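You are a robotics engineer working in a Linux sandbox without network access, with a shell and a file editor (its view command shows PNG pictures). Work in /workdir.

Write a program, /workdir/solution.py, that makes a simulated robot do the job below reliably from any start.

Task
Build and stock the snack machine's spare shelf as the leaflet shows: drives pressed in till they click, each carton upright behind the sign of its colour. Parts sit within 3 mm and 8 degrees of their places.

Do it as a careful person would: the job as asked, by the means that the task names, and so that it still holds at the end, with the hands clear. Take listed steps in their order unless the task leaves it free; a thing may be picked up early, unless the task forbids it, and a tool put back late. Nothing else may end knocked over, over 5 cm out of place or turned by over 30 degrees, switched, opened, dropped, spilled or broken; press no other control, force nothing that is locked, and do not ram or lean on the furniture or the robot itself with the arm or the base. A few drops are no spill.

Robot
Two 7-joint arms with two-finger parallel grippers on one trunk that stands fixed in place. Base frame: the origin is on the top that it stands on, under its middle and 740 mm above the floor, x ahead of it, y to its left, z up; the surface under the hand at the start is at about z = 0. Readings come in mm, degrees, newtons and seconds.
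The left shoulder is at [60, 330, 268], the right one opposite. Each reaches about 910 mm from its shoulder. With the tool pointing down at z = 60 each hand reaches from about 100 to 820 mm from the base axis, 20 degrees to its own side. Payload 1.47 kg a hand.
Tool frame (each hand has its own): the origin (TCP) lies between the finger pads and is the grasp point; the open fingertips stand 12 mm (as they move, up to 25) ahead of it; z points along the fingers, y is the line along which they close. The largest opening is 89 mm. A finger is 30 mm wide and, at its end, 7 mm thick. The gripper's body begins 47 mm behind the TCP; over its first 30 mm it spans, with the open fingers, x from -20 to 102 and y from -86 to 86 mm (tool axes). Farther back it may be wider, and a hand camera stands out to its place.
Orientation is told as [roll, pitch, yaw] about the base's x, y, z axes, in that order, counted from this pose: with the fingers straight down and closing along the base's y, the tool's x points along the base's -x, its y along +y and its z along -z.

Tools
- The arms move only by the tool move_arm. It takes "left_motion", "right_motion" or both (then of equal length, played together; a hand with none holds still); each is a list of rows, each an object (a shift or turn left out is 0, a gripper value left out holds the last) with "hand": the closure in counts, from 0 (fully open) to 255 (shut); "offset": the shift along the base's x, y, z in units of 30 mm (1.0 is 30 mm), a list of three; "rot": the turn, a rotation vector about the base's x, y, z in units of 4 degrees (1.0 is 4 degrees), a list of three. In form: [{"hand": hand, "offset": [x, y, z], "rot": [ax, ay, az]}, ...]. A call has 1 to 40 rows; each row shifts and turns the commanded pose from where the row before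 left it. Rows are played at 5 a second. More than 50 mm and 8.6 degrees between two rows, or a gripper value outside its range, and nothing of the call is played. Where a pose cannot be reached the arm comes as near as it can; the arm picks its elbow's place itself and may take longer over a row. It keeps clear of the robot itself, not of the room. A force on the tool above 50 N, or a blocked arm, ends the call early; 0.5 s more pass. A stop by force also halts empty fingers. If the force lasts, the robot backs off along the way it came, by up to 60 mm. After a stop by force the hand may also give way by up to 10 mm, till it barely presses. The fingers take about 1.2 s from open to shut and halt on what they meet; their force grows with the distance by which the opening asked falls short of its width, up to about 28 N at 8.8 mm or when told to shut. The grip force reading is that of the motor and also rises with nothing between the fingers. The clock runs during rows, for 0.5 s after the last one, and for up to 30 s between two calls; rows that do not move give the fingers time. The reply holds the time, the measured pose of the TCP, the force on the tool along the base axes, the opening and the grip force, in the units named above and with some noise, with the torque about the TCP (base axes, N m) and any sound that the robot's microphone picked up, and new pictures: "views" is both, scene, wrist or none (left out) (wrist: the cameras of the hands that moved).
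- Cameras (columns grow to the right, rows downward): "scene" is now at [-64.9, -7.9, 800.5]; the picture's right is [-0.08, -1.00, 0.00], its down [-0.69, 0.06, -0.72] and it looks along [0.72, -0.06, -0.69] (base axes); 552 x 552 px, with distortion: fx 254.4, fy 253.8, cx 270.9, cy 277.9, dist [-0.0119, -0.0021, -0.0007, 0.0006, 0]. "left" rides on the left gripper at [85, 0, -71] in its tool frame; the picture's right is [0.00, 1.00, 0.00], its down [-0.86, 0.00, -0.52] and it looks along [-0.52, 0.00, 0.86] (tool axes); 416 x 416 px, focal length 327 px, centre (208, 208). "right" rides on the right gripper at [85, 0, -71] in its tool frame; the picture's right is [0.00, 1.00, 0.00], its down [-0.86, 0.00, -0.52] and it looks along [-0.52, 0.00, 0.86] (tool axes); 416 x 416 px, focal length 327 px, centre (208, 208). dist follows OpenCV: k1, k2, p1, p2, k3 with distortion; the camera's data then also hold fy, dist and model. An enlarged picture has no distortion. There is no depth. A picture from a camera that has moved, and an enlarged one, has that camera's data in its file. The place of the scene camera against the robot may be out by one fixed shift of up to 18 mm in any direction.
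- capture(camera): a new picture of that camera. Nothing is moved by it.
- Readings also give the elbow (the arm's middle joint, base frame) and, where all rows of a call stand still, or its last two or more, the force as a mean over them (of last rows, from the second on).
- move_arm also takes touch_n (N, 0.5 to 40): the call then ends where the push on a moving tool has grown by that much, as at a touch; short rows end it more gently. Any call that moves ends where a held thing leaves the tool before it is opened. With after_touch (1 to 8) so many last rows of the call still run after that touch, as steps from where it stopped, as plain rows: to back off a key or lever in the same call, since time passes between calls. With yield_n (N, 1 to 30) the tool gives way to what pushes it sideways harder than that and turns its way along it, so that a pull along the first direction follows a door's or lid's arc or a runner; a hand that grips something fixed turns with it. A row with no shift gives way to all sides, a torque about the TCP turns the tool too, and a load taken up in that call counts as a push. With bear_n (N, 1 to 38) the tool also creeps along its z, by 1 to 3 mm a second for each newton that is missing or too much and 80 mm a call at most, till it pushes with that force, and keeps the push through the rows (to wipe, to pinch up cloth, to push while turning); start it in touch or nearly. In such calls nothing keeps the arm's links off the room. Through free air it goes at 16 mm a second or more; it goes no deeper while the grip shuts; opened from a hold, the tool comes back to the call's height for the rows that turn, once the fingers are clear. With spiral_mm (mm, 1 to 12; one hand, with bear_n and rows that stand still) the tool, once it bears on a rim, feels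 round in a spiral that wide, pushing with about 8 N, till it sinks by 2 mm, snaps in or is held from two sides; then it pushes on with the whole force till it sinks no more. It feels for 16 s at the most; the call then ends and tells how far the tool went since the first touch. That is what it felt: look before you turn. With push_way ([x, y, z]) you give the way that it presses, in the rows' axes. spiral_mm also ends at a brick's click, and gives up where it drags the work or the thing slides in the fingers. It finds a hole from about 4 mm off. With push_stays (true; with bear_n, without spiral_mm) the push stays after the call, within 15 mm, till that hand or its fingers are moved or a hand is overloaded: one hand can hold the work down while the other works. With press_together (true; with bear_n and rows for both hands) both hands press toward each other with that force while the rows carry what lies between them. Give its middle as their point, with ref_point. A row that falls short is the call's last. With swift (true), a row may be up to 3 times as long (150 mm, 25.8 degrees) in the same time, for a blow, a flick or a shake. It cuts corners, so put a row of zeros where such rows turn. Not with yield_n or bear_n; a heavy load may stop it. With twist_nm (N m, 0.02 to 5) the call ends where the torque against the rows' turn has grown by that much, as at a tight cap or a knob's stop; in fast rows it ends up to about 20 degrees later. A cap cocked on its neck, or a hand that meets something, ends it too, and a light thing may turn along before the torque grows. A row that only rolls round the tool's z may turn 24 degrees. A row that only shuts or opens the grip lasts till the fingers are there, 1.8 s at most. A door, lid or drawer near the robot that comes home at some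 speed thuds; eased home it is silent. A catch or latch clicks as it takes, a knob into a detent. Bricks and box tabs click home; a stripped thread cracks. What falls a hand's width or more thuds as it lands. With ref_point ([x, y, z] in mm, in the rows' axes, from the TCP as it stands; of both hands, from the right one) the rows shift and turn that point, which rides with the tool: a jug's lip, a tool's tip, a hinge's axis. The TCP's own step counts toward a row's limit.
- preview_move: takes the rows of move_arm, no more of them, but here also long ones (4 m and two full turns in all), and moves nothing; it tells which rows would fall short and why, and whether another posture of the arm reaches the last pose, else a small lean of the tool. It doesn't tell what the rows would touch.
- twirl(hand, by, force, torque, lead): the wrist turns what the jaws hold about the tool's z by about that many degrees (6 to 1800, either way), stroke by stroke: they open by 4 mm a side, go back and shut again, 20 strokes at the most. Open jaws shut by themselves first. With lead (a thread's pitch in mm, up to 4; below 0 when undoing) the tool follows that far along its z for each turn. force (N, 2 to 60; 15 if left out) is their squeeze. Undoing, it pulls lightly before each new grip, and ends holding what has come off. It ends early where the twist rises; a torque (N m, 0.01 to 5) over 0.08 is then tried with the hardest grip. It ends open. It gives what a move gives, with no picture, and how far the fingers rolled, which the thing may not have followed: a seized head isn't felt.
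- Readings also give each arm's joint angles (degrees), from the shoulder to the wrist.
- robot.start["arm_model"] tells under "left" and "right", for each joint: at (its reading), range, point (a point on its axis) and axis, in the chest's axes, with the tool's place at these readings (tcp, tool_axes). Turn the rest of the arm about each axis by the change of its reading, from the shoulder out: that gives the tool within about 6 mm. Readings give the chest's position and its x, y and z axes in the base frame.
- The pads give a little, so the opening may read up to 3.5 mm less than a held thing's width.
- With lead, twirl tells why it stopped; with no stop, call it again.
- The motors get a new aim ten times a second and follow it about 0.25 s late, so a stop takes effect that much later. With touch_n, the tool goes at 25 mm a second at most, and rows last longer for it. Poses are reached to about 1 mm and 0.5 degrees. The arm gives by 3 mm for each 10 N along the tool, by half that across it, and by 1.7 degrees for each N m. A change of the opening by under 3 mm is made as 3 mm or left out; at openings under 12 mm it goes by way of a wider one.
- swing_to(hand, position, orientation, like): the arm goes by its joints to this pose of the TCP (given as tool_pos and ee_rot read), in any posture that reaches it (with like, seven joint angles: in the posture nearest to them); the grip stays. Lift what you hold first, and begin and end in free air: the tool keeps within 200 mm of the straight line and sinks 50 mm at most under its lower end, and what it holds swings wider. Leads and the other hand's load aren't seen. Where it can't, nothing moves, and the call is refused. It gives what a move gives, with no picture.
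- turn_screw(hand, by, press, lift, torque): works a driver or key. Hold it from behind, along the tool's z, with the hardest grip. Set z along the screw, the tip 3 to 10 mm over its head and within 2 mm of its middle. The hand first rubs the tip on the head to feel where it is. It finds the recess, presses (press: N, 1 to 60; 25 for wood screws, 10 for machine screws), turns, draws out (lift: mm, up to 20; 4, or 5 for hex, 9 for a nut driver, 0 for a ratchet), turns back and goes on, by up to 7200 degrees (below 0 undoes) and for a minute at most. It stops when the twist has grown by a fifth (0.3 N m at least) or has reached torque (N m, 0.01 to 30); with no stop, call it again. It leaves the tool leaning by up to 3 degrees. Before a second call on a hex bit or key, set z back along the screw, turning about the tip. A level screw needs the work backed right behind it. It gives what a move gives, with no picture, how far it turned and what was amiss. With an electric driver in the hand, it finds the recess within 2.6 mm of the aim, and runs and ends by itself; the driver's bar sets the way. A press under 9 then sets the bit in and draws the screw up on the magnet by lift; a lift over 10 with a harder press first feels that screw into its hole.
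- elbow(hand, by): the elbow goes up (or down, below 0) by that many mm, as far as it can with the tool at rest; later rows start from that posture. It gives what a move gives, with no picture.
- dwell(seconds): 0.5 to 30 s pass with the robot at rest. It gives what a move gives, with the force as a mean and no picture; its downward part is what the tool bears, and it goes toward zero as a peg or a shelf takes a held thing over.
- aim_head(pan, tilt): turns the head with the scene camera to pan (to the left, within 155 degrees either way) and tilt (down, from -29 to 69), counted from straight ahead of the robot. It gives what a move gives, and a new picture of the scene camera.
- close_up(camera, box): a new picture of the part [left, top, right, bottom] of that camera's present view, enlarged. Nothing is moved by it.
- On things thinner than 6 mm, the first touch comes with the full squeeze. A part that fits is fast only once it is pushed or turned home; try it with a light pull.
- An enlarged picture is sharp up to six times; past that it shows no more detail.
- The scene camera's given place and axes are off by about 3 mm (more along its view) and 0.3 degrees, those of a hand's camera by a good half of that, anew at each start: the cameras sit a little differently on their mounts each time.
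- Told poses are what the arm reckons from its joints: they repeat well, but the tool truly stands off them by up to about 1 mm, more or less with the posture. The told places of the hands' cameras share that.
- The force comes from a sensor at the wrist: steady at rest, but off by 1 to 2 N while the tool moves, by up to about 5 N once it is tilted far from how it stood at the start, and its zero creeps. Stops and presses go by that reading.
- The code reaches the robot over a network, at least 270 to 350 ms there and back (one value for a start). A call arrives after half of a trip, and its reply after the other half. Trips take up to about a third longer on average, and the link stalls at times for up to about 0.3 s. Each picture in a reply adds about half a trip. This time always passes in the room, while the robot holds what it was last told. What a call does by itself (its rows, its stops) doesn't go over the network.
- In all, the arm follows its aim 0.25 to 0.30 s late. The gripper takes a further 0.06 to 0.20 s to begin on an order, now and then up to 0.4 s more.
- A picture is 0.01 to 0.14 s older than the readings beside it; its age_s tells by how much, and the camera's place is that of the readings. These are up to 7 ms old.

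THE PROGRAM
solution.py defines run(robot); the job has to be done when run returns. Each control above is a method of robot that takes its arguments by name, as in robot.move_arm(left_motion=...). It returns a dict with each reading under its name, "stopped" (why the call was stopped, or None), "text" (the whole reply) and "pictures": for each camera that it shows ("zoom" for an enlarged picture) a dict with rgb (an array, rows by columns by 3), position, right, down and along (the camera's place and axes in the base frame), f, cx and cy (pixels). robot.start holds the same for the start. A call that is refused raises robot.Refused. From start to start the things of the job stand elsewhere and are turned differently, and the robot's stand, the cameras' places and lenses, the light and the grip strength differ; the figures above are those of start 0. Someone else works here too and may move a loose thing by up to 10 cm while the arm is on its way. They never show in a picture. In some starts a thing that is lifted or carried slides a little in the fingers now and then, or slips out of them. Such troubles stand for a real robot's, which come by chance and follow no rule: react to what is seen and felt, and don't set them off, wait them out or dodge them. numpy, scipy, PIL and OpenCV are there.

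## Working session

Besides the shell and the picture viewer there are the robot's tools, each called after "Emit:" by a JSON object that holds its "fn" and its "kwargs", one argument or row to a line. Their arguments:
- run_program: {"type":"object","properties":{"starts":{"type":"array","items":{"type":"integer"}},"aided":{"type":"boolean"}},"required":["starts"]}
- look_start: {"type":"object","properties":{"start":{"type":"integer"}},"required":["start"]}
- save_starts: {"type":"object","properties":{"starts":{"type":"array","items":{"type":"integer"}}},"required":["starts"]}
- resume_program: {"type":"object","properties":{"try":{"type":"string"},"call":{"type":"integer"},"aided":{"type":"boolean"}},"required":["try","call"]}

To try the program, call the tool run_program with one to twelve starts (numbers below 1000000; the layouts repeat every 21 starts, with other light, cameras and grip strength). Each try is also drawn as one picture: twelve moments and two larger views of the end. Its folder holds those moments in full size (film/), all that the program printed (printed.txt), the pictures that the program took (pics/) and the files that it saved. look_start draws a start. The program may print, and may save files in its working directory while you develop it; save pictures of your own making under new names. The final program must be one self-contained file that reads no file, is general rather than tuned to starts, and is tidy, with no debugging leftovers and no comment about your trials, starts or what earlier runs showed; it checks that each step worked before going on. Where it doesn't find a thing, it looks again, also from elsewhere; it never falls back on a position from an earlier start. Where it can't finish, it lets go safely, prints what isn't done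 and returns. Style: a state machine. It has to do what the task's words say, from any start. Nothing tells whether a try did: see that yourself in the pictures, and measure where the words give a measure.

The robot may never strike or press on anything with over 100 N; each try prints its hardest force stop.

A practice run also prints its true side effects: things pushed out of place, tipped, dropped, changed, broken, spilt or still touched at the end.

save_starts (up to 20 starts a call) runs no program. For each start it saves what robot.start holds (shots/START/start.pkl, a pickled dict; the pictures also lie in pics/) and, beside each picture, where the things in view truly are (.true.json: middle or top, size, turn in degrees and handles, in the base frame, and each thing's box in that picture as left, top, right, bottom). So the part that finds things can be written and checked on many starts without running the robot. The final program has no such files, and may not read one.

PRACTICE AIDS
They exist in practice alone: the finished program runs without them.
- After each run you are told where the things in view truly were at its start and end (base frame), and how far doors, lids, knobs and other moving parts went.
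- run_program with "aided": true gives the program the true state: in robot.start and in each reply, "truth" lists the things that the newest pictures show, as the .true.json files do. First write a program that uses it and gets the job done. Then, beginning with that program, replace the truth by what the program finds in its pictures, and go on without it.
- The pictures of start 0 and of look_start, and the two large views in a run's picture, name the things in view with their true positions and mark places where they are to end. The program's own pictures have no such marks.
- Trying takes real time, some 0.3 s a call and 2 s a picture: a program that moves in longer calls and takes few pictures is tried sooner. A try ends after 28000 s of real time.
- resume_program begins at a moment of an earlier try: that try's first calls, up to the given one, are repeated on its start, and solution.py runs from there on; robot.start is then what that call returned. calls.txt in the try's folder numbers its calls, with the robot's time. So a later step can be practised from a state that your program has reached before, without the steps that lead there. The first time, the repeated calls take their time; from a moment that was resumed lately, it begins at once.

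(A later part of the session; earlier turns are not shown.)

```bash
cd /workdir && cat src/d_find.py src/e_arm.py
```

```text
# ---------------------------------------------------------------- finding and fitting

def spread(x, y, z, roll, pitch, yaw):
    """Standard deviations of a pose, from mm and degrees."""
    return np.array([x, y, z, *np.radians([roll, pitch, yaw])])


LYING_FLAT = spread(20, 20, 0.02, 0.005, 0.005, 10)
LYING_ANYHOW = spread(20, 20, 3, 10, 10, 15)
IN_FINGERS = spread(4, 0.4, 4, 0.5, 5, 0.5)
ON_MOUNT = spread(2.5, 2.5, 4, 0.4, 0.4, 0.4)
ON_HEAD = spread(15, 15, 15, 0.4, 0.4, 0.4)
VIEW_DRIFT = spread(0.8, 0.8, 0.8, 0.01, 0.01, 0.01)


def difference(pose, other, about):
    """The shift and turn, in the frame `about`, that take `other` to `pose`."""
    step = inverse(about) @ pose @ inverse(other) @ about
    return np.concatenate([step[:3, 3], cv2.Rodrigues(step[:3, :3])[0][:, 0]])


def adjust(unknowns, outlines, scale):
    """Move bodies and camera mounts so that the outlines meet the edges that were found for them.

    Each unknown is (body or camera, the pose it is expected at, frame of its spread, its spread).
    """
    size = 6 * len(unknowns)
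    for _ in range(5):
        matrix, vector = np.zeros((size, size)), np.zeros(size)
        for body, outline in outlines:
            misses = outline.misses(body.pose)
            slopes = np.zeros((len(misses), size))
            for index, (thing, _, about, _) in enumerate(unknowns):
                if thing is body:
                    slopes[:, 6 * index:6 * index + 6] = outline.slopes(body.pose, about)
                elif thing is outline.view.camera:
                    slopes[:, 6 * index:6 * index + 6] = -outline.slopes(body.pose, outline.view.told)
            weights = outline.weights(misses, scale) / max(1.0, len(misses) / 60)
            weighted = slopes.T * weights
            matrix += weighted @ slopes
            vector += weighted @ misses
        for index, (thing, expected, about, deviation) in enumerate(unknowns):
            rows = np.arange(6 * index, 6 * index + 6)
            matrix[rows, rows] += deviation ** -2
            vector[rows] += difference(thing.mount if isinstance(thing, Camera) else thing.pose, expected, about) / deviation ** 2
        for step, (thing, _, about, _) in zip(-np.linalg.solve(matrix, vector).reshape(-1, 6), unknowns):
            if isinstance(thing, Camera):
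                thing.mount = nudged(about, step) @ thing.mount
            else:
                thing.pose = nudged(about, step) @ inverse(about) @ thing.pose


def drifting(views):
    """Copies of views that may each be a little off, and the unknowns for that."""
    views = [copy.copy(view) for view in views]
    for view in views:
        view.camera = copy.copy(view.camera)
    return views, [(view.camera, view.camera.mount, np.eye(4), VIEW_DRIFT) for view in views]


def fit(body, views, others, deviation, about=None, spans=(6, 4, 2.5), drift=False):
    """Refine a body's pose on the edges in these views; gives the share of its outline that was found."""
    views, unknowns = drifting(views) if drift else (views, [])
    unknowns.append((body, body.pose, frame(body.centre) if about is None else about, deviation))
    spacing = 6 if body.shape.radius > 140 else 3
    for span in spans:
        outlines = [Outline(view, body, others, spacing).search(span) for view in views]
        adjust(unknowns, [(body, outline) for outline in outlines], span / 2.5)
    found = np.concatenate([outline.agreement(body.pose) for outline in outlines])
    return float(found.sum()) / max(len(found), 20)


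def calibrate(camera, deviation, views, deck, deck_deviation, others, tools=()):
    """Fit a camera's mount and the deck together; for a hand camera, its open fingertips help."""
    unknowns = [(deck, deck.pose, frame(deck.centre), deck_deviation), (camera, camera.mount, np.eye(4), deviation)]
    fingers = [(Body(FINGERTIPS, tool), view) for tool, view in zip(tools, views)]
    for span, finger_span in ((6, 0), (4, 0), (3, 7), (2.5, 4), (2, 2)):
        outlines = [(deck, Outline(view, deck, others, 6).search(span)) for view in views]
        outlines += [(body, Outline(view, body, [], 3).search(finger_span)) for body, view in fingers if finger_span]
        adjust(unknowns, outlines, max(span, finger_span) / 2.5)
    return float(np.concatenate([outline.agreement(body.pose) for body, outline in outlines]).mean())


def spins(first, last, step):
    return [turn(Z, yaw) for yaw in np.arange(first, last, step)]


def resting(shape, axes, x, y, level):
    """The pose of a shape that lies with these axes on this level, its middle over (x, y)."""
    middle = axes @ shape.centre
    return frame((x - middle[0], y - middle[1], level - (shape.vertices @ axes[2]).min()), axes)


def open_labels(view, known):
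    """A view's labels, less the floor and what known bodies account for."""
    labels = view.labels.copy()
    labels[view.cover(view.extra, grow=6) | view.cover(known, grow=1) | ~view.cover([TABLE])] = LABELS.index("hidden")
    return labels


def shadow_of(shape, pose, eye, level, corner, size, grain):
    """The materials of a shape, as the eye sees them against a level plane."""
    canvas = np.zeros((size, size), np.uint8)
    pieces = [apply(pose, corners) for corners in shape.corners]
    order = range(len(pieces)) if len(pieces) > 5 else np.argsort([-np.linalg.norm(p.mean(0) - eye) for p in pieces])
    for index in order:
        rays = pieces[index] - eye
        spots = eye[:2] + rays[:, :2] * (level - eye[2]) / np.minimum(rays[:, 2:], -1)
        paint(canvas, np.clip((spots - corner) / grain, -2000, 2000), MATERIAL[shape.materials[index]] + 1)
    return canvas


def matches(shape, attitudes, sights, seed, reach, grain):
    """For each attitude, the place within reach of the seed where the shape suits the labels best.

    Sights are pairs of a view and its labels. Gives (area in mm2 that speaks for it, pose), best first.
    """
    steps = np.round(np.broadcast_to(reach, 2) / grain).astype(int)
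    poses = [resting(shape, axes, *seed) for axes in attitudes]
    scores = np.zeros((len(poses), 2 * steps[1] + 1, 2 * steps[0] + 1), np.float32)
    for view, labels in sights:
        middle = np.mean([apply(pose, shape.centre) for pose in poses], axis=0)
        rays = np.vstack([apply(pose, shape.vertices) for pose in poses[::3]]) - view.origin
        spots = view.origin[:2] + rays[:, :2] * (middle[2] - view.origin[2]) / np.minimum(rays[:, 2:], -1)
        half = math.ceil(min(np.abs(spots - middle[:2]).max(), 3 * shape.radius) / grain) + 1
        grid = np.stack(np.meshgrid(*[middle[k] + grain * np.arange(-half - steps[k], half + steps[k] + 1) for k in (0, 1)],
                                    middle[2:]), -1)[:, :, 0]
        pixels = np.float32(view.project(grid))
        evidence = {name: cv2.remap(cv2.blur(SUPPORT[name][labels], (2, 2)), pixels[..., 0] + 0.5, pixels[..., 1] + 0.5,
                                    cv2.INTER_LINEAR) for name in set(shape.materials)}
        for score, pose in zip(scores, poses):
            canvas = shadow_of(shape, pose, view.origin, middle[2], middle[:2] - half * grain, 2 * half + 1, grain)
            for name, values in evidence.items():
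                score += cv2.matchTemplate(values, np.float32(canvas == MATERIAL[name] + 1), cv2.TM_CCORR)
    found = []
    for score, pose in zip(scores, poses):
        row, column = np.unravel_index(np.argmax(score), score.shape)
        found.append((float(score[row, column]) * grain ** 2, shifted(pose, (*((column, row) - steps) * grain, 0))))
    return sorted(found, key=lambda match: -match[0])


def support_for(body, sights):
    """The area (mm2) of a body's silhouettes that the labels speak for, and their whole area in sight."""
    score = area = 0.0
    for view, labels in sights:
        canvas = np.zeros(labels.shape, np.uint8)
        pieces = [apply(body.pose, corners) for corners in body.shape.corners]
        for index in np.argsort([-np.linalg.norm(piece.mean(0) - view.origin) for piece in pieces]):
            paint(canvas, np.clip(view.project(pieces[index]), -4000, 4000), index + 1)
        pixel = (view.local(body.centre)[2] / view.f) ** 2
        for index, name in enumerate(body.shape.materials):
            under = labels[(canvas == index + 1) & (labels != LABELS.index("hidden"))]
            score, area = score + pixel * SUPPORT[name][under].sum(), area + pixel * len(under)
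    return score, area


def blobs(sights, label, height, least):
    """Where the patches with this label lie, if at this height; the largest first."""
    found = []
    for view, labels in sights:
        mask = cv2.morphologyEx(np.uint8(labels == LABELS.index(label)), cv2.MORPH_OPEN, np.ones((3, 3), np.uint8))
        _, _, stats, centres = cv2.connectedComponentsWithStats(mask)
        for pixels, centre in zip(stats[1:, cv2.CC_STAT_AREA], centres[1:]):
            place = view.on_level(centre, height)
            area = pixels * (view.local(place)[2] / view.f) ** 2
            if least < area < 20000 and np.all((place[:2] > WORKTOP[0]) & (place[:2] < WORKTOP[1])):
                found.append((area, place))
    return [place for _, place in sorted(found, key=lambda blob: -blob[0])]


def level_at(bodies, x, y):
    """Height of the table, tray or deck floor at this place."""
    level = 0.0
    for body in bodies:
        local = apply(inverse(body.pose), (x, y, 0))
        if body.shape.radius > 140 and body.shape.high[2] < 30 and np.all(np.abs(local[:2] - body.shape.centre[:2])
                                                                          < body.shape.high[:2] - body.shape.centre[:2]):
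            level = max(level, body.shape.piece_high[0, 2])
    return level


def settle(part, views, others):
    """Fit a loose part; if it comes out nearly flat on its support, lay it flat. Gives the share of outline found."""
    share = fit(part, views, others, LYING_ANYHOW, spans=(7, 5, 3, 2), drift=True)
    free = part.pose
    axes = min((aligning(free[:3, :3] @ rest[2], Z) for rest in part.kind.rests + [ON_BACK, ON_SIDES[1]]), key=angle_of)
    level = level_at(others, *part.centre[:2])
    if angle_of(axes) < 6 and abs(part.vertices[:, 2].min() - level) < 7:
        part.pose = resting(part.shape, axes @ free[:3, :3], *part.centre[:2], level)
        flat_share = fit(part, views, others, spread(20, 20, 0.5, 0.01, 0.01, 10), spans=(3, 2), drift=True)
        if flat_share > share - 0.08:
            part.pose = shifted(part.pose, Z * (level - part.vertices[:, 2].min()))
            return flat_share
        part.pose = free
    return share


def locate(part, views, others, seed, reach=36):
    """Find how a part lies near the seed. Gives the evidence for it (mm2), or 0 if it is not there."""
    sights = [(view, open_labels(view, [body for body in others if isinstance(body, Part)])) for view in views]
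    level = level_at(others, *seed[:2])
    attitudes = [spin @ rest for rest in part.kind.rests for spin in spins(0, 360, 12)]
    tried, best = [], (0, None)
    found = matches(part.shape, attitudes, sights, (*seed[:2], level), reach, 2.0)
    for score, pose in found:
        if len(tried) == 4 or score < 0.75 * found[0][0] or score <= 0:
            break
        if any(angle_of(inverse(other) @ pose @ flip) < 30 for other in tried for flip in part.kind.flips):
            continue
        tried.append(pose)
        part.pose = pose
        share = settle(part, views, others)
        score, area = support_for(part, sights)
        if share > 0.58 and score > 0.35 * area and score * (0.5 + share) > best[0]:
            best = score * (0.5 + share), part.pose
    part.pose = best[1]
    return best[0]


def read_lanes(view, leaflet):
    """The colours of the lanes from left to right, as the leaflet's plan shows them, or None."""
    across, up = np.meshgrid(*[np.arange(*limits) for limits in PLAN_PANEL])
    pixels = view.project(apply(leaflet.pose @ BOARD, np.stack([across, up, 0 * up], -1)))
    labels = np.where(view.inside(pixels), label_colours(view.sample(pixels)), 0)
    masks = {colour: labels == LABELS.index(colour) for colour in LANE_COLOURS}
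    if min(mask.sum() for mask in masks.values()) < 60:
        return None
    middles = {colour: np.median(across[mask]) for colour, mask in masks.items()}
    return sorted(middles, key=middles.get) if np.diff(sorted(middles.values())).min() > 15 else None

# ---------------------------------------------------------------- the arms

class Chain:
    """Kinematics of one arm, from the model that the robot tells."""

    def __init__(self, model, chest):
        self.at, self.range = np.array(model["at"]), np.array(model["range"])
        self.points = apply(chest, model["point"])
        self.axes = np.array([unit(chest[:3, :3] @ axis) for axis in np.array(model["axis"])])
        self.tool = chest @ frame(model["tcp"], Rotation.from_matrix(np.array(model["tool_axes"]).T).as_matrix())
        self.shoulder, self.sense = self.points[0], np.sign(self.axes[0, 2])
        self.span = np.linalg.norm(np.diff(self.points[[1, 3, 5]], axis=0), axis=1).sum()
        wrist = apply(inverse(self.tool), self.points[5])
        self.wrist_back, self.wrist_aside = -wrist[2], np.linalg.norm(wrist[:2])

    def slack(self, poses):
        """About how much farther the arm could stretch than these tool poses ask."""
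        out = poses[..., :3, 3] - self.wrist_back * poses[..., :3, 2] - self.shoulder
        along = np.sum(out * poses[..., :3, 2], -1)
        return self.span - np.hypot(along, np.sqrt(np.maximum(np.sum(out * out, -1) - along ** 2, 0)) - self.wrist_aside)

    def forward(self, angles):
        axes, place = np.eye(3), np.zeros(3)
        points, lines = np.empty((7, 3)), np.empty((7, 3))
        for joint in range(7):
            points[joint], lines[joint] = axes @ self.points[joint] + place, axes @ self.axes[joint]
            axes = axes @ turn(self.axes[joint], angles[joint] - self.at[joint])
            place = points[joint] - axes @ self.points[joint]
        return frame(place, axes) @ self.tool, points, lines

    def bearing(self, pose):
        """Direction from the shoulder to the wrist, in degrees."""
        wrist = apply(pose, (0, 0, -230)) - self.shoulder
        return math.degrees(math.atan2(wrist[1], wrist[0]))

    def solve(self, pose, swivel=0.0):
        """Joint angles for a tool pose with the elbow up, or None."""
        if self.slack(pose) < 0:
            return None
        angles = np.array([self.sense * self.bearing(pose) - swivel, 20, swivel, 95, 0, 75, 0.0])
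        tool = self.forward(angles)[0]
        angles[6] = -self.sense * wrap(heading(pose) - heading(tool))
        free = [0, 1, 3, 4, 5, 6]
        for _ in range(25):
            tool, points, lines = self.forward(angles)
            error = np.concatenate([pose[:3, 3] - tool[:3, 3], 200 * cv2.Rodrigues(pose[:3, :3] @ tool[:3, :3].T)[0][:, 0]])
            if np.linalg.norm(error) < 0.5:
                angles[6] = wrap(angles[6])
                inside = (angles > self.range[:, 0] + 4) & (angles < self.range[:, 1] - 4)
                return angles if inside[:6].all() and abs(angles[6]) < 168 and angles[3] > 36 else None
            slopes = np.hstack([np.cross(lines, tool[:3, 3] - points), 200 * lines]).T[:, free]
            step = np.degrees(np.linalg.solve(slopes.T @ slopes + 60 * np.eye(6), slopes.T @ error))
            angles[free] += step * min(1.0, 25 / np.abs(step).max())
            angles[3] = max(angles[3], 26)
        return None

    def links(self, angles):
        """Points along the upper arm, the forearm and the wrist."""
        tool, points, _ = self.forward(angles)
        joints = [points[1], points[3], points[4], apply(tool, (0, 0, -230))]
        return np.vstack([np.linspace(a, b, 9)[1:] for a, b in zip(joints, joints[1:])])


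def lean_of(pose):
    """The rotation that takes a tool pointing straight down to this one's direction."""
    return aligning(-Z, pose[:3, 2])


def heading(pose):
    """The tool's yaw once its lean is taken out."""
    return yaw_of(lean_of(pose).T @ pose[:3, :3] @ DOWN)


def straight(start, end, step=45.0, spin=None):
    """Poses on the straight way from start to end; `spin` is the turn about the vertical, if not the short one."""
    spin = wrap(heading(end) - heading(start)) if spin is None else spin
    leans = rotvec(lean_of(start)), rotvec(lean_of(end))

    def poses(count):
        return [frame(start[:3, 3] * (1 - s) + end[:3, 3] * s,
                      cv2.Rodrigues(leans[0] * (1 - s) + leans[1] * s)[0] @ tool_axes(heading(start) + spin * s))
                for s in np.linspace(0, 1, count + 1)]

    trial = poses(8)
    turning = 8 * max(angle_of(a[:3, :3].T @ b[:3, :3]) for a, b in zip(trial, trial[1:]))
    return poses(max(1, math.ceil(max(np.linalg.norm(end[:3, 3] - start[:3, 3]) / step, turning / 8.3))))[1:]


def looking_at(point, distance, yaw, pitch):
    """The tool pose whose camera has the point in its middle."""
    axes = tool_axes(yaw, pitch)
    return frame(np.asarray(point, float) - axes @ (CAMERA_PLACE + CAMERA_ALONG * distance), axes)


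def counts_for(width):
    return 255 if width <= 0 else int(round(np.clip((WIDEST - width) / 0.35, 0, 255)))


class Arm:
    """One arm with its gripper and camera."""

    def __init__(self, cell, side):
        self.cell, self.side = cell, side
        start = cell.robot.start
        self.chain = Chain(start["arm_model"][side], frame(start["chest position"], np.array(start["chest axes"]).T))
        self.sign = 1 if side == "left" else -1
        self.aim = self.pose  # the commanded pose, which the arm settles around
        self.rest = frame((420, self.sign * 430, 370), tool_axes(self.sign * 150))
        self.camera, self.bracket = Camera(), inverse(self.pose) @ told_pose(start["pictures"][side])
        self.wide = View(start["pictures"][side], self.camera, self.pose @ self.bracket)
        self.held, self.grip = None, None  # the part in the fingers and its pose in the tool's frame

    def read(self, name):
        return np.array(self.cell.readings[f"{self.side}_{name}"], float)

    @property
    def pose(self):
        roll, pitch, yaw = self.read("ee_rot")
        return frame(self.read("tool_pos"), tool_axes(yaw, pitch, roll))

    @property
    def width(self):
        return float(self.read("gripper_width"))

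    @property
    def fingers(self):
        return Body(finger_shape(int(np.clip(round(self.width), 0, 89))), self.pose)

    @property
    def bulk(self):
        """Points of the hand and of what it holds, in the tool's frame."""
        load = [apply(self.grip, self.held.shape.skin)] if self.held else []
        return np.vstack([self.fingers.shape.vertices, HAND.skin[::8]] + load)

    def is_at(self, pose, within=2.5):
        return np.linalg.norm(self.pose[:3, 3] - pose[:3, 3]) < within and angle_of(inverse(self.pose) @ pose) < within

    def strain(self, pose, leaflet):
        """What it costs the arm to hold this pose; infinite if it is out of reach or too near the leaflet."""
        angles = self.chain.solve(pose)
        if angles is None:
            return math.inf
        gap = gap_to_sheet(leaflet, self.chain.links(angles))
        return math.inf if gap < 64 else max(0, 55 - angles[3]) / 15 + (max(0, 95 - gap) / 20) ** 2

    def skeleton(self, pose):
        """Points along the middle of the arm and the hand, for a pose within reach."""
        angles = self.chain.solve(pose)
        hand = apply(pose, [(0, 0, 0), (0, 0, -75), (0, 0, -150), CAMERA_PLACE])
        return hand if angles is None else np.vstack([self.chain.links(angles), hand])

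    def spin_to(self, pose):
        """The turn about the vertical to this pose that keeps the last joint within its range."""
        short = wrap(heading(pose) - heading(self.aim))
        angles = self.chain.solve(pose)
        last = angles[6] if angles is not None else self.sign * (heading(pose) - self.chain.bearing(pose)) % 360 - 180
        wanted = self.sign * (last - self.read("joint angles")[6]) + self.chain.bearing(pose) - self.chain.bearing(self.aim)
        return short + 360 * round((wanted - short) / 360)

    def rows(self, poses):
        return [{"offset": ((b[:3, 3] - a[:3, 3]) / 30).tolist(),
                 "rot": (np.degrees(rotvec(b[:3, :3] @ a[:3, :3].T)) / 4).tolist()}
                for a, b in zip([self.aim] + poses, poses)]

    def arrived(self, aim, trust=0.2):
        """Keep the estimate of the commanded pose in step with the measured one."""
        pose = self.pose
        off = np.concatenate([pose[:3, 3] - aim[:3, 3], rotvec(pose[:3, :3] @ aim[:3, :3].T)])
        self.aim = frame(aim[:3, 3] + trust * off[:3], cv2.Rodrigues(trust * off[3:])[0] @ aim[:3, :3])

    def follow(self, poses, opening=None, **options):
        """Move through the poses, one row each. Ends at the first stop and gives the last reply."""
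        for first in range(0, len(poses), 40):
            part = poses[first:first + 40]
            rows = self.rows(part)
            if opening is not None:
                rows[0]["hand"] = counts_for(opening)
            reply = self.cell.call("move_arm", **{f"{self.side}_motion": rows}, **options)
            if reply["stopped"] or np.linalg.norm(self.pose[:3, 3] - part[-1][:3, 3]) > 5:
                self.aim = self.pose
            else:
                self.arrived(part[-1])
            if reply["stopped"]:
                break
        return reply

    def move(self, pose, step=45.0, **options):
        return self.follow(straight(self.aim, pose, step), **options)

    def set_opening(self, width):
        return self.cell.call("move_arm", **{f"{self.side}_motion": [{"hand": counts_for(width)}]})

    def look(self):
        picture = self.follow([self.aim], views="wrist")["pictures"][self.side]
        return View(picture, self.camera, self.pose @ self.bracket, [self.fingers])
```

```bash
cd /workdir && cat src/f_plan.py
```

```text
# ---------------------------------------------------------------- planning

CRUISE = 120.0  # empty hands pass this high over the table
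HEADROOM = 22.0  # loads pass this high over what is under them
STAND_OFF = 90.0  # a hand comes to and leaves a hand-over along its fingers, by this much


class Relief:
    """The heights of bodies over the table, on a grid of 1 mm."""

    CORNER, SIZE = np.array([0, -850]), np.array([950, 1700])

    def __init__(self, bodies):
        self.heights, self.widened = np.zeros(self.SIZE, np.float32), {}
        for body in bodies:
            for corners, planes in zip(body.shape.corners, body.shape.planes):
                self.add(apply(body.pose, corners), planes @ inverse(body.pose))

    def add(self, corners, planes):
        low = np.clip(np.floor(corners[:, :2].min(0) - self.CORNER), 0, self.SIZE - 1).astype(int)
        high = np.clip(np.ceil(corners[:, :2].max(0) - self.CORNER), 0, self.SIZE - 1).astype(int) + 1
        x, y = np.ogrid[low[0]:high[0], low[1]:high[1]]
        top = np.full(high - low, corners[:, 2].max())
        for a, b, c, d in planes[planes[:, 2] > 0.2]:
            top = np.minimum(top, -(a * (x + self.CORNER[0]) + b * (y + self.CORNER[1]) + d) / c)
        under = np.zeros(high - low, np.uint8)
        paint(under, (corners[:, :2] - self.CORNER - low)[:, ::-1], 1)
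        patch = self.heights[low[0]:high[0], low[1]:high[1]]
        np.maximum(patch, top * under, out=patch, casting="unsafe")

    def under(self, points, margin):
        """The greatest height within this margin of each point."""
        if margin not in self.widened:
            outline = cv2.MORPH_ELLIPSE if margin < 10 else cv2.MORPH_RECT
            self.widened[margin] = cv2.dilate(self.heights, cv2.getStructuringElement(outline, (2 * margin + 1,) * 2))
        cells = np.clip(points[:, :2] - self.CORNER + 0.5, 0, self.SIZE - 1).astype(int)
        return self.widened[margin][cells[:, 0], cells[:, 1]]

    def room(self, points, margin):
        return float((points[:, 2] - self.under(points, margin)).min())

    def tightness(self, points):
        """What it costs to bring these points down from above; infinite if they would touch something."""
        cost = math.inf
        for margin, price in ((1, 2.5), (3, 0.7), (5, 0.25), (9, 0.0)):
            if self.room(points, margin) < 1.5:
                break
            cost = price
        return cost


class Hold:
    """A way to hold a part: `tool` is the tool's pose in the part's frame.

    A hold that `skims` takes a lying plate by its edges, with the fingertips down on what it lies on.
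    """

    def __init__(self, tool, width, cost, skims=False):
        self.tool, self.width, self.cost, self.skims = tool, width, cost, skims
        self.feelers = apply(tool, gripper_corners(self.opening(3.5)))

    def opening(self, gap):
        return round(min(max(self.width + 2 * gap, 13), WIDEST))


def both_ways(tips, aside, axis, ahead, width, cost, skims=False):
    """The two holds, half a turn of the wrist apart, whose fingertips end at this point."""
    return [Hold(frame(tips - ahead * tip_length(width), np.column_stack([aside * side, axis * side, ahead])),
                 width, cost, skims) for side in (1, -1)]


def face_holds(kind):
    """Pinches all round each pair of faces, with their cost: small, shallow or lopsided contacts cost more."""
    for index, ranges, dislike in kind.faces:
        axis, width, centre = np.eye(3)[index], round(np.ptp(ranges[index])), ranges.mean(1)
        lines = [np.arange(a + 0.5, b, 1.0) if k != index else centre[k:k + 1] for k, (a, b) in enumerate(ranges)]
        face = np.stack(np.meshgrid(*lines), -1).reshape(-1, 3) - centre
        for angle in range(0, 360, 10):
            ahead = turn(axis, angle) @ (Y if index == 2 else -Z)
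            aside = np.cross(axis, ahead)
            along, across = face @ ahead, face @ aside
            for offset in np.array([0, -0.3, 0.3, -0.7, 0.7]) * min(across.max(), 60):
                strip = np.abs(across - offset) < 14
                for depth in (9, 14.5, 21, 28):
                    tip = along[strip].min() + depth
                    touch = face[strip & (along < tip - 1)]
                    if len(touch) >= 60 and tip <= along.max() + 6:
                        lopsided = abs((touch.mean(0) + centre - kind.shape.centre) @ aside)
                        cost = dislike + 200 / len(touch) + (28 - depth) / 14 + lopsided / 30 + abs(offset) / 60
                        yield from both_ways(centre + aside * offset + ahead * tip, aside, axis, ahead, width, cost)


def edge_holds(kind):
    """Pinches of a plate across its edges, square to it or askew for one that lies at a slope."""
    size = kind.shape.high - kind.shape.low
    for index, normal, slope in itertools.product((0, 2), (Y, -Y), (0, -15, 15, -30, 30)):
        if size[index] < 70:
            aside = np.cross(np.eye(3)[index], normal)
            axis, ahead = turn(aside, slope) @ np.eye(3)[index], turn(aside, slope) @ normal
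            tips = kind.shape.centre + ahead * (((kind.shape.vertices - kind.shape.centre) @ ahead).max() - 1.8)
            reach = min(size[2 - index] / 2 - 8, 70)
            for offset in np.linspace(-reach, reach, 2 * int(reach / 12) + 3):
                yield from both_ways(tips + aside * offset, aside, axis, ahead, round(size @ np.abs(axis)),
                                     1 + abs(offset) / 35 + abs(slope) / 10, skims=True)


@functools.cache
def holds_for(kind):
    return list(face_holds(kind)) + (list(edge_holds(kind)) if kind.thin else [])


@functools.cache
def go_together(giver, taker):
    """Whether two grippers keep clear of each other while one takes a part from the other."""
    between = inverse(taker.tool) @ giver.tool
    points = apply(between, gripper_points(giver.width, giver.opening(6)))
    return angle_between(between[:3, 2], Z) > 55 and all(
        shape.gap(points + away, 15) > least for away in (0, 20 * Z, 45 * Z, -20 * between[:3, 2], -45 * between[:3, 2])
        for shape, least in ((finger_shape(taker.opening(8)), 6), (finger_shape(taker.width), 6), (HAND, 12)))


def tilt_of(tool):
    return angle_between(tool[:3, 2], -Z)


def way_out(tool):
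    """The direction in which open fingers leave a part: as nearly upward as lies between them."""
    return unit(Z - tool[:3, 1] * tool[2, 1])


class Transfer:
    """One carry: an arm takes the part with a hold and puts it down at a pose, which may be its place."""

    def __init__(self, arm, hold, take_opening, leave_opening, target, cost):
        self.arm, self.hold, self.target, self.cost = arm, hold, target, cost
        self.take_opening, self.leave_opening = take_opening, leave_opening
        self.final = False
        self.relay = None  # the other arm's carry, if the target is where that one takes the part over


class Planner:
    """Plans how to bring one part to its place past the other bodies, setting it down on the way if need be."""

    GOOD_ENOUGH, EXTRA_CARRY, STEEPEST, PATIENCE = 5.0, 2.0, 72, 1500

    def __init__(self, part, arms, others, leaflet, goals, spots, shunned=()):
        self.part, self.arms, self.leaflet, self.goals = part, arms, leaflet, goals
        self.relief = Relief(others)
        self.holds = [hold for hold in holds_for(part.kind) if hold not in shunned]
        self.tools = np.array([hold.tool for hold in self.holds])
        self.costs = np.array([hold.cost for hold in self.holds])
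        self.feelers = np.array([hold.feelers for hold in self.holds])
        self.spots = spots
        self.known = {}

    def rough(self, pose, comfort):
        """For each arm and hold, the cost of its tilt with the part at this pose; infinite if plainly impossible."""
        tools = pose @ self.tools
        tilts = np.degrees(np.arccos(np.clip(-tools[:, 2, 2], -1, 1)))
        raised = tools + frame(Z * CRUISE) - np.eye(4)
        fits = np.array([arm.chain.slack(raised) > 10 for arm in self.arms])
        fits &= (tilts < self.STEEPEST) & (np.abs(tools[:, 2, 1]) < 0.6)
        rest = np.flatnonzero(fits.any(0))
        points = apply(pose, self.feelers[rest].reshape(-1, 3))
        blocked = (points[:, 2] - self.relief.under(points, 1) < 1.5).reshape(len(rest), self.feelers.shape[1]).any(1)
        fits[:, rest[blocked]] = False
        return np.where(fits, (tilts / comfort) ** 2, np.inf)

    def clears_part(self, pose, tool, hold, opening):
        """Whether the gripper gets to and from the hold without brushing the part itself."""
        shape, out = self.part.shape, way_out(tool) @ pose[:3, :3]
        fingers, shut = (apply(hold.tool, finger_shape(width).skin) for width in (opening, hold.width + 2))
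        return (shape.gap(shut, 3) > 0.3 and shape.gap(apply(hold.tool, HAND.skin), 3) > 1
                and HAND.gap(apply(inverse(hold.tool), shape.skin), 3) > 1
                and all(shape.gap(fingers + out * rise, 3) > 1.5 for rise in (0, 6, 12, 20, 30, 45)))

    def room_for(self, pose, hold, gaps):
        """The cost and the opening for the gripper to be at the part at this pose."""
        key = (pose.tobytes(), hold, gaps)
            tool, options = pose @ hold.tool, []
            for gap, price in gaps:
                points = apply(tool, gripper_points(hold.width, hold.opening(gap)))
                if abs(tool[2, 1]) > 0.05:
                    points = np.vstack([points, points + 30 * way_out(tool)])
                options.append((price + self.relief.tightness(points) * (0.7 + gap / 20), hold.opening(gap)))
            self.known[key] = next((option for option in sorted(options) if option[0] < math.inf
                                    and self.clears_part(pose, tool, hold, option[1])), (math.inf, None))

    def reach_cost(self, arm, pose, hold):
        key = (pose.tobytes(), hold, arm)
            tool = pose @ hold.tool
            self.known[key] = arm.strain(tool, self.leaflet)
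            if self.known[key] < math.inf:
                self.known[key] = max(self.known[key], arm.strain(shifted(tool, Z * CRUISE), self.leaflet))

    def taking(self, start, hold):
        gaps = ((14, 0), (8, 0.2), (4, 0.6)) if self.part.kind.thin and not hold.skims else ((8, 0), (4, 0.6))
        return self.room_for(start, hold, gaps)

    def leaving(self, target, hold):
        return self.room_for(target, hold, ((6, 0), (3.5, 0.2)))

    def transfer(self, start, targets, comfort, limit):
        """The cheapest carry from a pose to one of the targets, if there is one below the limit."""
        best, taking = None, self.costs + self.rough(start, 35)
        if taking.min() >= limit or not targets:
            return None
        bounds = np.array([taking + self.rough(target, comfort) for target in targets])
        order = np.argsort(bounds, axis=None)[:self.PATIENCE]
        for which, side, index in zip(*np.unravel_index(order, bounds.shape)):
            arm, hold, target, cost = self.arms[side], self.holds[index], targets[which], bounds[which, side, index]
            if cost >= limit:
                break
            cost += self.taking(start, hold)[0] + (0.0 if arm.sign * (start[1, 3] - target[1, 3]) > 0 else 0.5)
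            cost += self.leaving(target, hold)[0] if cost < limit else 0
            for pose in (start, target):
                cost += self.reach_cost(arm, pose, hold) if cost < limit else 0
            if cost < limit:
                best = Transfer(arm, hold, self.taking(start, hold)[1], self.leaving(target, hold)[1], target, cost)
                limit = cost - 0.1
        return best

    def ends(self, arm, poses, comfort, room, count):
        """The cheapest holds of one arm on the part at any of these poses, as (cost, hold, pose)."""
        bounds = np.array([self.costs + self.rough(pose, comfort)[self.arms.index(arm)] for pose in poses])
        found = []
        for which, index in zip(*np.unravel_index(np.argsort(bounds, axis=None)[:self.PATIENCE], bounds.shape)):
            hold, pose, cost = self.holds[index], poses[which], bounds[which, index]
            if cost == math.inf or len(found) == count:
                break
            cost += room(pose, hold)[0]
            cost += self.reach_cost(arm, pose, hold) if cost < math.inf else 0
            found += [(cost, hold, pose)] if cost < math.inf else []
        return found

    def meeting(self, holds):
        """The cost and the part's pose for the left and the right hand to have these two holds on it at once."""
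        left, right = (hold.tool[:3, 2] for hold in holds)
        down, across = unit(left + right), unit(right - left)
        axes = np.array([np.cross(across, -down), across, -down])
        options = []
        for y, yaw in itertools.product((0, -90, 90), (0, -30, 30)):
            pose = frame((510, y, 0), turn(Z, yaw) @ axes)
            points = np.vstack([apply(pose @ hold.tool, gripper_corners(hold.width)) for hold in holds]
                               + [apply(pose, self.part.shape.vertices)])
            pose = shifted(pose, Z * (CRUISE - points[:, 2].min()))
            options.append((sum(arm.strain(shifted(pose @ hold.tool, -back * pose[:3, :3] @ hold.tool[:3, 2]), self.leaflet)
                                for arm, hold in zip(self.arms, holds) for back in (0, STAND_OFF)), pose))
            if options[-1][0] < 0.5:
                break
        return min(options, key=lambda option: option[0])

    def relay(self, start, limit):
        """The cheapest way for one arm to take the part and hand it to the other, which puts it in its place."""
        pairs = []
        for giver, taker in (self.arms, self.arms[::-1]):
            takes = self.ends(giver, [start], 35, self.taking, 24)
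            leaves = self.ends(taker, self.goals, 15, self.leaving, 60) if takes and self.goals else []
            pairs += [(a[0] + b[0] + self.EXTRA_CARRY, giver, a[1], taker, b[1], b[2]) for a in takes for b in leaves]
        best = None
        for cost, giver, first, taker, second, goal in sorted(pairs, key=lambda pair: pair[0]):
            if cost < limit and go_together(first, second):
                strain, pose = self.meeting((first, second)[::giver.sign])
                if cost + strain < limit:
                    limit = cost + strain - 0.1
                    best = Transfer(giver, first, self.taking(start, first)[1], first.opening(6), pose, cost + strain)
                    best.relay = Transfer(taker, second, second.opening(8), self.leaving(goal, second)[1], goal, 0)
                    best.relay.final = True
        return best

    def stages(self, axes):
        """Poses with these axes, turned every way, on the free spots."""
        for x, y in self.spots:
            level = float(self.relief.under(np.array([[x, y]]), 1)[0])
            poses = [resting(self.part.shape, spin @ axes, x, y, level) for spin in spins(0, 360, 30)]
            feet = np.vstack([apply(pose, self.part.shape.vertices) for pose in poses])
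            if level <= TRAY_TOP and np.ptp([*self.relief.under(feet, 12), *self.relief.under(feet, 1), level]) < 1:
                yield poses

    def plan(self, start, carries=3):
        """The first carry of the cheapest way found; its cost is that of the whole way."""
        best = self.transfer(start, self.goals, 15, 12)
        if best:
            best.final = True
        if self.part.kind.thin and not (best and best.cost < self.GOOD_ENOUGH):
            best = self.relay(start, best.cost if best else 20) or best
        if carries == 1 or best and best.cost < (12 if self.part.kind.thin else self.GOOD_ENOUGH):
            return best
        rests = sorted(self.part.kind.rests + [ON_BACK, ON_SIDES[1]], key=lambda rest: -rest[2] @ start[2, :3])
        options = [(UPRIGHT, 1)] + [(rests[0], carries - 1)] * (rests[0] is not UPRIGHT and carries > 2)
        options += [(rest, 2) for rest in self.part.kind.rests[1:3] if carries > 2 and rest is not rests[0]]
        if self.part.kind.thin:
            options = [(max((ON_FRONT, ON_BACK), key=lambda rest: rest[2] @ start[2, :3]), 1)]
        for axes, further in options:
            found = 0
            for poses in itertools.islice(self.stages(axes), 40):
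                first = self.transfer(start, poses, 35, (best.cost if best else 30) - self.EXTRA_CARRY - 0.5)
                rest = first and self.plan(first.target, further)
                if rest and (not best or first.cost + rest.cost + self.EXTRA_CARRY < best.cost):
                    best, first.cost = first, first.cost + rest.cost + self.EXTRA_CARRY
                found += bool(rest)
                if found == (5 if further == 1 else 2):
                    break
            if best and best.cost < 11:
                break
        return best
```

```bash
cd /workdir && cat src/g_cell.py
```

```text
# ---------------------------------------------------------------- the robot among the things

DECK_DRIFT = spread(4, 4, 0.02, 0.005, 0.005, 1.0)
IN_PLACE = spread(1, 1, 0.4, 2, 1, 1.5)
FIXED = spread(*[0.01] * 6)


class Cell:
    """The robot, and what it has seen of the things around it."""

    def __init__(self, robot):
        self.robot, self.readings = robot, robot.start
        self.left, self.right = self.arms = [Arm(self, "left"), Arm(self, "right")]
        self.head, self.panorama = Camera(), None
        self.deck, self.leaflet = Body(DECK, None, "deck"), Body(LEAFLET, None, "leaflet")
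        self.tray, self.rack = Body(PLAIN_TRAY, None, "tray"), Body(RACK_TRAY, None, "rack")
        self.sounds, self.emptied = "", []
        self.parts = [Part(kind, colour) for kind in KINDS.values() for colour in kind.shapes
                      for _ in range(len(PLACES[kind.name]) // len(kind.shapes))]

    def call(self, name, **arguments):
        reply = getattr(self.robot, name)(**arguments)
        if "left_tool_pos" in reply:
            self.readings = reply
        self.sounds += str(reply.get("heard") or "")
        for arm in self.arms:
            if arm.held:
                arm.held.pose = arm.pose @ arm.grip
        return reply

    def bodies(self, *less):
        things = [self.deck, self.leaflet, self.tray, self.rack] + self.parts
        return [thing for thing in things if thing.pose is not None and thing not in less]

    def scenery(self, *less):
        return [TABLE] + self.bodies(*less)

    # ---- moving

    def relief_for(self, arm):
        """What a load has to pass over, if all of that is known."""
        if arm.held and all(part.pose is not None for part in self.parts):
            return Relief(self.bodies(arm.held, self.leaflet))
        return None

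    def aloft(self, arm, pose, relief=None):
        """This tool pose, raised so far that the hand and its load clear everything."""
        points = apply(pose, arm.bulk)
        rise = max(0.0, HEADROOM - relief.room(points, 30) if relief else CRUISE - points[:, 2].min())
        if self.leaflet.pose is not None:
            while gap_to_sheet(self.leaflet, points + Z * rise) < 30:
                rise += 15
        return shifted(pose, Z * rise)

    def travel(self, arm, goal, opening=None, stay_up=False):
        """Go up, across and down to a pose, with the other arm out of the way. Gives the last reply."""
        for other in self.arms:
            if other is not arm and goal is not arm.rest and not other.held:
                self.park(other)
        relief = self.relief_for(arm)
        goal = self.aloft(arm, goal, relief) if stay_up else goal
        way = [arm.aim] + straight(arm.aim, goal, 40, arm.spin_to(goal))
        heights = np.array([self.aloft(arm, pose, relief)[2, 3] for pose in way])
        heights = maximum_filter1d(heights, 3, mode="nearest") if relief else heights
        heights = np.minimum(np.maximum.accumulate(heights), np.maximum.accumulate(heights[::-1])[::-1])
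        corners = [arm.aim] + [shifted(pose, Z * (z - pose[2, 3])) for pose, z in zip(way, heights)] + [goal]
        poses = [pose for a, b in zip(corners, corners[1:]) if np.abs(a - b).max() > 1e-3 for pose in straight(a, b, 48)]
        reply = arm.follow(poses or [goal], opening)
        return reply if reply["stopped"] or arm.is_at(goal) else arm.move(goal)

    def park(self, arm):
        if not arm.is_at(arm.rest, 10):
            self.travel(arm, arm.rest)

    def free_spot(self, arm, pose):
        """The tool's pose for setting its load down, turned as at this pose, where nothing else stands."""
        relief, tool = Relief(self.bodies(arm.held)), pose @ inverse(arm.grip)
        options = []
        for x, y in itertools.product(range(380, 621, 40), arm.sign * np.arange(0, 521, 40)):
            points = apply(tool, arm.bulk) + (x - pose[0, 3], y - pose[1, 3], 0)
            over = shifted(tool, (x - pose[0, 3], y - pose[1, 3], -relief.room(points, 25)))
            options.append((over[2, 3] + abs(y) / 50 + 10 * arm.strain(shifted(over, CRUISE * Z), self.leaflet), over))
        return min(options, key=lambda option: option[0])[1]

    # ---- looking

    def look_at(self, arm, point, distance, yaw, pitch):
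        """A view of the point, from the nearest direction to the given one that the arm can take."""
        for swing, lean in itertools.product((0, 25, -25, 50, -50, 80, -80, 120, -120), (pitch, 0, -15)):
            pose = self.aloft(arm, looking_at(point, distance, yaw + swing, lean))
            if arm.chain.solve(pose) is not None and (self.leaflet.pose is None or arm.strain(pose, self.leaflet) < 2):
                self.travel(arm, pose, None if arm.held else WIDEST)
                return arm.look()
        return None

    def look_round(self, point, distance, first_yaw=90):
        """Views of a point from two sides, by the nearer hand."""
        arm = self.left if point[1] > 0 else self.right
        views = [self.look_at(arm, point, distance, arm.sign * yaw, 8) for yaw in (first_yaw, first_yaw + 90)]
        return [view for view in views if view]

    def zoom(self, point, radius, arm=None):
        """An enlarged view of the surroundings of a point, from this arm's camera or else from the head."""
        wide = arm.wide if arm else self.panorama
        if arm:
            wide.told = arm.pose @ arm.bracket
        half = min(wide.f * radius / wide.local(point)[2], wide.size.min() / 2 - 1)
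        middle = np.clip(wide.project(point), half, wide.size - half - 1)
        corners = [int(round(value)) for value in (*(middle - half), *(middle + half))]
        picture = self.call("close_up", camera=arm.side if arm else "scene", box=corners)["pictures"]["zoom"]
        hands = [other.fingers for other in self.arms] + [Body(HAND, other.pose) for other in self.arms if other is not arm]
        return View(picture, wide.camera, wide.told if arm else told_pose(picture), hands)

    def post_witness(self, busy, pose):
        """Bring the free hand to where its camera sees the face of a thin part at this pose. Gives that arm, or None."""
        arm = self.left if busy is self.right else self.right
        point = apply(pose, 30 * Z)
        taken = np.vstack([busy.skeleton(busy.pose), busy.skeleton(shifted(busy.pose, point - busy.pose[:3, 3]))])
        options = []
        for bearing, distance in itertools.product(arm.sign * np.arange(40, 141, 10), (430, 500)):
            tool = looking_at(point, distance, bearing + 180, -22)
            cost = arm.strain(tool, self.leaflet) + 3 * abs(turn(Z, bearing)[:, 0] @ pose[:3, 0]) ** 2 + distance / 500
            if cost < math.inf and self.aloft(arm, tool)[2, 3] < tool[2, 3] + 1 and cdist(arm.skeleton(tool), taken).min() > 170:
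                options.append((cost, tool))
        if not options:
            return None
        self.travel(arm, min(options, key=lambda option: option[0])[1], WIDEST)
        return arm

    def views_of(self, part, arm, witness=None):
        """Views of a part from the hand that is at it, from the head and from a witness."""
        views = [arm.look(), self.zoom(part.centre, 160)]
        return views + ([self.zoom(part.centre, max(110, part.shape.radius + 30), witness)] if witness else [])

    def overview(self):
        """Views from the head of both halves of the table."""
        for arm in self.arms:
            if not arm.held:
                self.park(arm)
        if self.panorama is None:
            picture = self.call("aim_head", pan=0, tilt=57)["pictures"]["scene"]
            self.panorama = View(picture, self.head, told_pose(picture))
        return [self.zoom((480, y, 0), 380) for y in (310, -310)]

    # ---- the deck, the trays and the leaflet

    def spot_deck(self, views):
        sights = [(view, open_labels(view, [])) for view in views]
        self.deck.pose = matches(DECK, spins(0, 360, 4), sights, (500, 0, 3.5), (170, 330), 4)[0][1]

    def match_deck(self, view, reach):
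        yaw = yaw_of(self.deck.pose)
        self.deck.pose = matches(DECK, spins(yaw - 6, yaw + 7, 1.5), [(view, open_labels(view, []))],
                                 (*self.deck.pose[:2, 3], 3.5), reach, 2)[0][1]

    def calibrate_hand(self, arm):
        """Settle how the hand's camera sits, from three views of the deck."""
        sides = ((170, 0), (90, 22), (10, 0)) if arm is self.left else ((-150, 5), (-70, 22), (10, 0))
        views = [self.look_at(arm, self.deck.centre, 290, yaw, pitch) for yaw, pitch in sides]
        if None in views:
            return False
        arm.camera.mount = np.eye(4)
        self.match_deck(views[1], 40)
        tools = [view.extra[0].pose for view in views]
        return calibrate(arm.camera, ON_MOUNT, views, self.deck, LYING_FLAT, [TABLE], tools) > 0.6

    def calibrate_head(self, views, seen):
        """Settle where the head's camera is, given where it first showed the deck."""
        told = views[0].told
        self.head.mount = inverse(told) @ shifted(told, self.deck.pose[:3, 3] - seen[:3, 3]) @ self.head.mount
        return calibrate(self.head, ON_HEAD, views, self.deck, FIXED, [TABLE]) > 0.5

    def spot_trays(self, views):
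        sights = [(view, open_labels(view, [self.deck])) for view in views]
        for body, y in ((self.tray, 330), (self.rack, -300)):
            body.pose = matches(PLAIN_TRAY, spins(-20, 21, 2), sights, (490, y, 0), (120, 220), 4)[0][1]
            fit(body, views, [TABLE, self.deck], LYING_FLAT, spans=(6, 4, 2))

    def spot_leaflet(self):
        view = self.zoom((200, 0, 60), 400)
        sights = [(view, open_labels(view, [self.deck]))]
        self.leaflet.pose = resting(LEAFLET, np.eye(3), 200, 0, 0)
        for reach in (150, 30):
            self.leaflet.pose = matches(LEAFLET, spins(-24, 25, 3), sights, (*self.leaflet.centre[:2], 0), reach, 5)[0][1]
        fit(self.leaflet, [view], [TABLE], LYING_FLAT, spans=(10, 6, 3))

    def carry_along(self):
        """Keep the fitted parts with the deck."""
        for part in self.parts:
            if part.place is not None:
                part.pose = self.deck.pose @ part.place

    def find_deck(self):
        """Look for the deck anew, from the head and then from close by."""
        self.spot_deck(self.overview())
        self.carry_along()
        arm = next((arm for arm in self.arms if arm.held), None) or (self.left if self.deck.centre[1] > 0 else self.right)
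        view = self.look_at(arm, self.deck.centre, 300, arm.sign * 90, 15)
        return view is not None and self.follow_deck([view])

    def follow_deck(self, views):
        """Refit the deck on these views; false if it isn't where it was."""
        before = self.deck.pose
        found = fit(self.deck, views, self.scenery(), DECK_DRIFT, spans=(8, 5, 3)) > 0.4
        self.deck.pose = self.deck.pose if found else before
        self.carry_along()
        return found

    def fit_with_deck(self, part, views, expected, about, deviation, spans):
        """Fit a part and the deck together, trusting the first view's pose. Gives the share of the part's outline found."""
        others, unknowns = drifting(views[1:])
        views, part.pose = views[:1] + others, expected
        unknowns += [(self.deck, self.deck.pose, frame(self.deck.centre), DECK_DRIFT), (part, expected, about, deviation)]
        for span in spans:
            outlines = [(body, Outline(view, body, self.scenery(), spacing).search(min(span, widest)))
                        for body, spacing, widest in ((part, 3, 12), (self.deck, 6, 5)) for view in views]
            adjust(unknowns, outlines, span / 2.5)
        found = np.concatenate([outline.agreement(part.pose, 2) for _, outline in outlines[:len(views)]])
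        return found.sum() / max(len(found), 20)

    def sight_load(self, arm, views, grip):
        """Measure how the held part, first taken with this grip, now sits in the fingers; it may have slid down."""
        fits, deck = [], self.deck.pose
        for slid in (0, 7, 14, 21):
            self.deck.pose, expected = deck, shifted(arm.pose @ grip, -slid * way_out(arm.pose))
            share = self.fit_with_deck(arm.held, views, expected, arm.pose, IN_FINGERS, (10, 6, 4, 2.5))
            fits.append((share - slid / 150, arm.held.pose, self.deck.pose))
            if share > 0.75:
                break
        share, arm.held.pose, self.deck.pose = max(fits, key=lambda found: found[0])
        arm.grip = inverse(arm.pose) @ arm.held.pose
        self.carry_along()
        return share

    # ---- the parts

    def slot_of(self, part):
        """The slot of the rack in which a part stands, or None."""
        slots = [self.rack.pose @ slot for slot in RACKS.get(part.kind.name, ())]
        return next((slot for slot in slots if np.linalg.norm(slot[:3, 3] - part.pose[:3, 3]) < 9 and part.pose[2, 2] > 0.9), None)

    def stands_in(self, part, slot, views):
        """Whether a part stands or leans in this slot; sets its pose."""
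        for lean, play, least in ((0, 0.5, 0.68), (14, 4, 0.82), (-14, 4, 0.82)):
            part.pose = slot @ frame(5 * Z, turn(X, lean)) @ frame(-5 * Z)
            if fit(part, views, self.scenery(part), spread(0.6, 0.6, 0.1, play, 0.05, 0.5), part.pose, (5, 3, 2), True) > least:
                return True
        return False

    def confirm(self, part, views):
        """Whether a loose part still lies where it was seen; refines its pose."""
        before, slot = part.pose, self.slot_of(part)
        if slot is not None:
            found = self.stands_in(part, slot, views) or part.colour in LANE_COLOURS and self.tinted(part, slot, views)
        else:
            found = settle(part, views, self.scenery(part)) > 0.5 and (part.colour == "steel" or self.colour_share(part, views) > 0.15)
        part.pose = part.pose if found else before
        return found

    def tinted(self, part, pose, views):
        """Whether the part's colour shows at this pose, which it is then given."""
        part.pose = pose
        return self.colour_share(part, views) > 0.3

    @staticmethod
    def colour_share(part, views):
        score, area = support_for(part, [(view, open_labels(view, [])) for view in views])
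        return score / max(area, 1.0)

    def count_rack(self, views):
        """Find the thin parts in the slots of the rack."""
        for name, slots in RACKS.items():
            for slot in [self.rack.pose @ slot for slot in slots]:
                missing = [Part(part.kind, part.colour, slot) for part in self.parts if part.kind.name == name and part.pose is None]
                taken = [body.pose for body in self.bodies(self.rack)] + self.emptied
                if not missing or any(np.linalg.norm(pose[:3, 3] - slot[:3, 3]) < 15 for pose in taken):
                    continue
                best = max(missing, key=lambda part: self.colour_share(part, views))
                if (name != "sign" or self.colour_share(best, views) > 0.1) and self.confirm(best, views):
                    next(part for part in self.parts if part.name == best.name and part.pose is None).pose = best.pose

    def seeds_for(self, part, views):
        """Places where these views show patches of the part's colour that nothing known accounts for."""
        known = self.bodies(self.tray, self.rack, self.deck)
        label = {"black": "dark", "steel": "light", "white": "light"}.get(part.colour, part.colour)
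        seeds = []
        for seed in blobs([(view, open_labels(view, known)) for view in views], label, 0.7 * part.shape.high[2], 200):
            seeds += [seed] if all(np.linalg.norm(seed - other) > 25 for other in seeds) else []
        return seeds

    def pick_out(self, views):
        """Find the missing parts that these views show."""
        for part in sorted(self.parts, key=lambda part: -np.prod(part.shape.high - part.shape.low)):
            if part.pose is None:
                seeds, others = self.seeds_for(part, views)[:5], self.scenery()
                finds = [(locate(part, views, others, seed), part.pose) for seed in seeds]
                part.pose = max(finds, key=lambda find: find[0])[1] if finds else None

    def refresh(self, views):
        """Bring the loose parts up to date with these views."""
        for part in self.parts:
            if part.place is None and part.pose is not None:
                showing = [view for view in views if view.inside(view.project(part.vertices), 8).all()
                           and len(Outline(view, part, self.scenery()).points) > 20]
                if showing and not self.confirm(part, showing):
                    part.lose()
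        self.count_rack(views)
        self.pick_out(views)

    def search(self, part):
        """Look for a missing part: where it was, then wherever the head sees its colour, then all over."""
        def places():
            if part.last_seen is not None:
                yield part.last_seen, 300, 90
            for seed in self.seeds_for(part, self.overview())[:4]:
                yield seed, 300, 45
            for y in (400, 130, -130, -400):
                yield (500, y, 20), 400, 20

        for point, distance, yaw in places():
            self.refresh(self.look_round(point, distance, yaw))
            if part.pose is not None:
                return True
        return False

    def sits_right(self, part, views):
        """Whether a fitted part shows in its place."""
        share = self.fit_with_deck(part, views, part.pose, frame(part.centre), IN_PLACE, (5, 3, 2.5)) if views else 0
        off = difference(part.pose, self.deck.pose @ part.place, frame(part.centre))
        self.carry_along()
        return share > 0.55 and np.linalg.norm(off[:3]) < 3.5 and np.linalg.norm(off[3:]) < math.radians(8)
```

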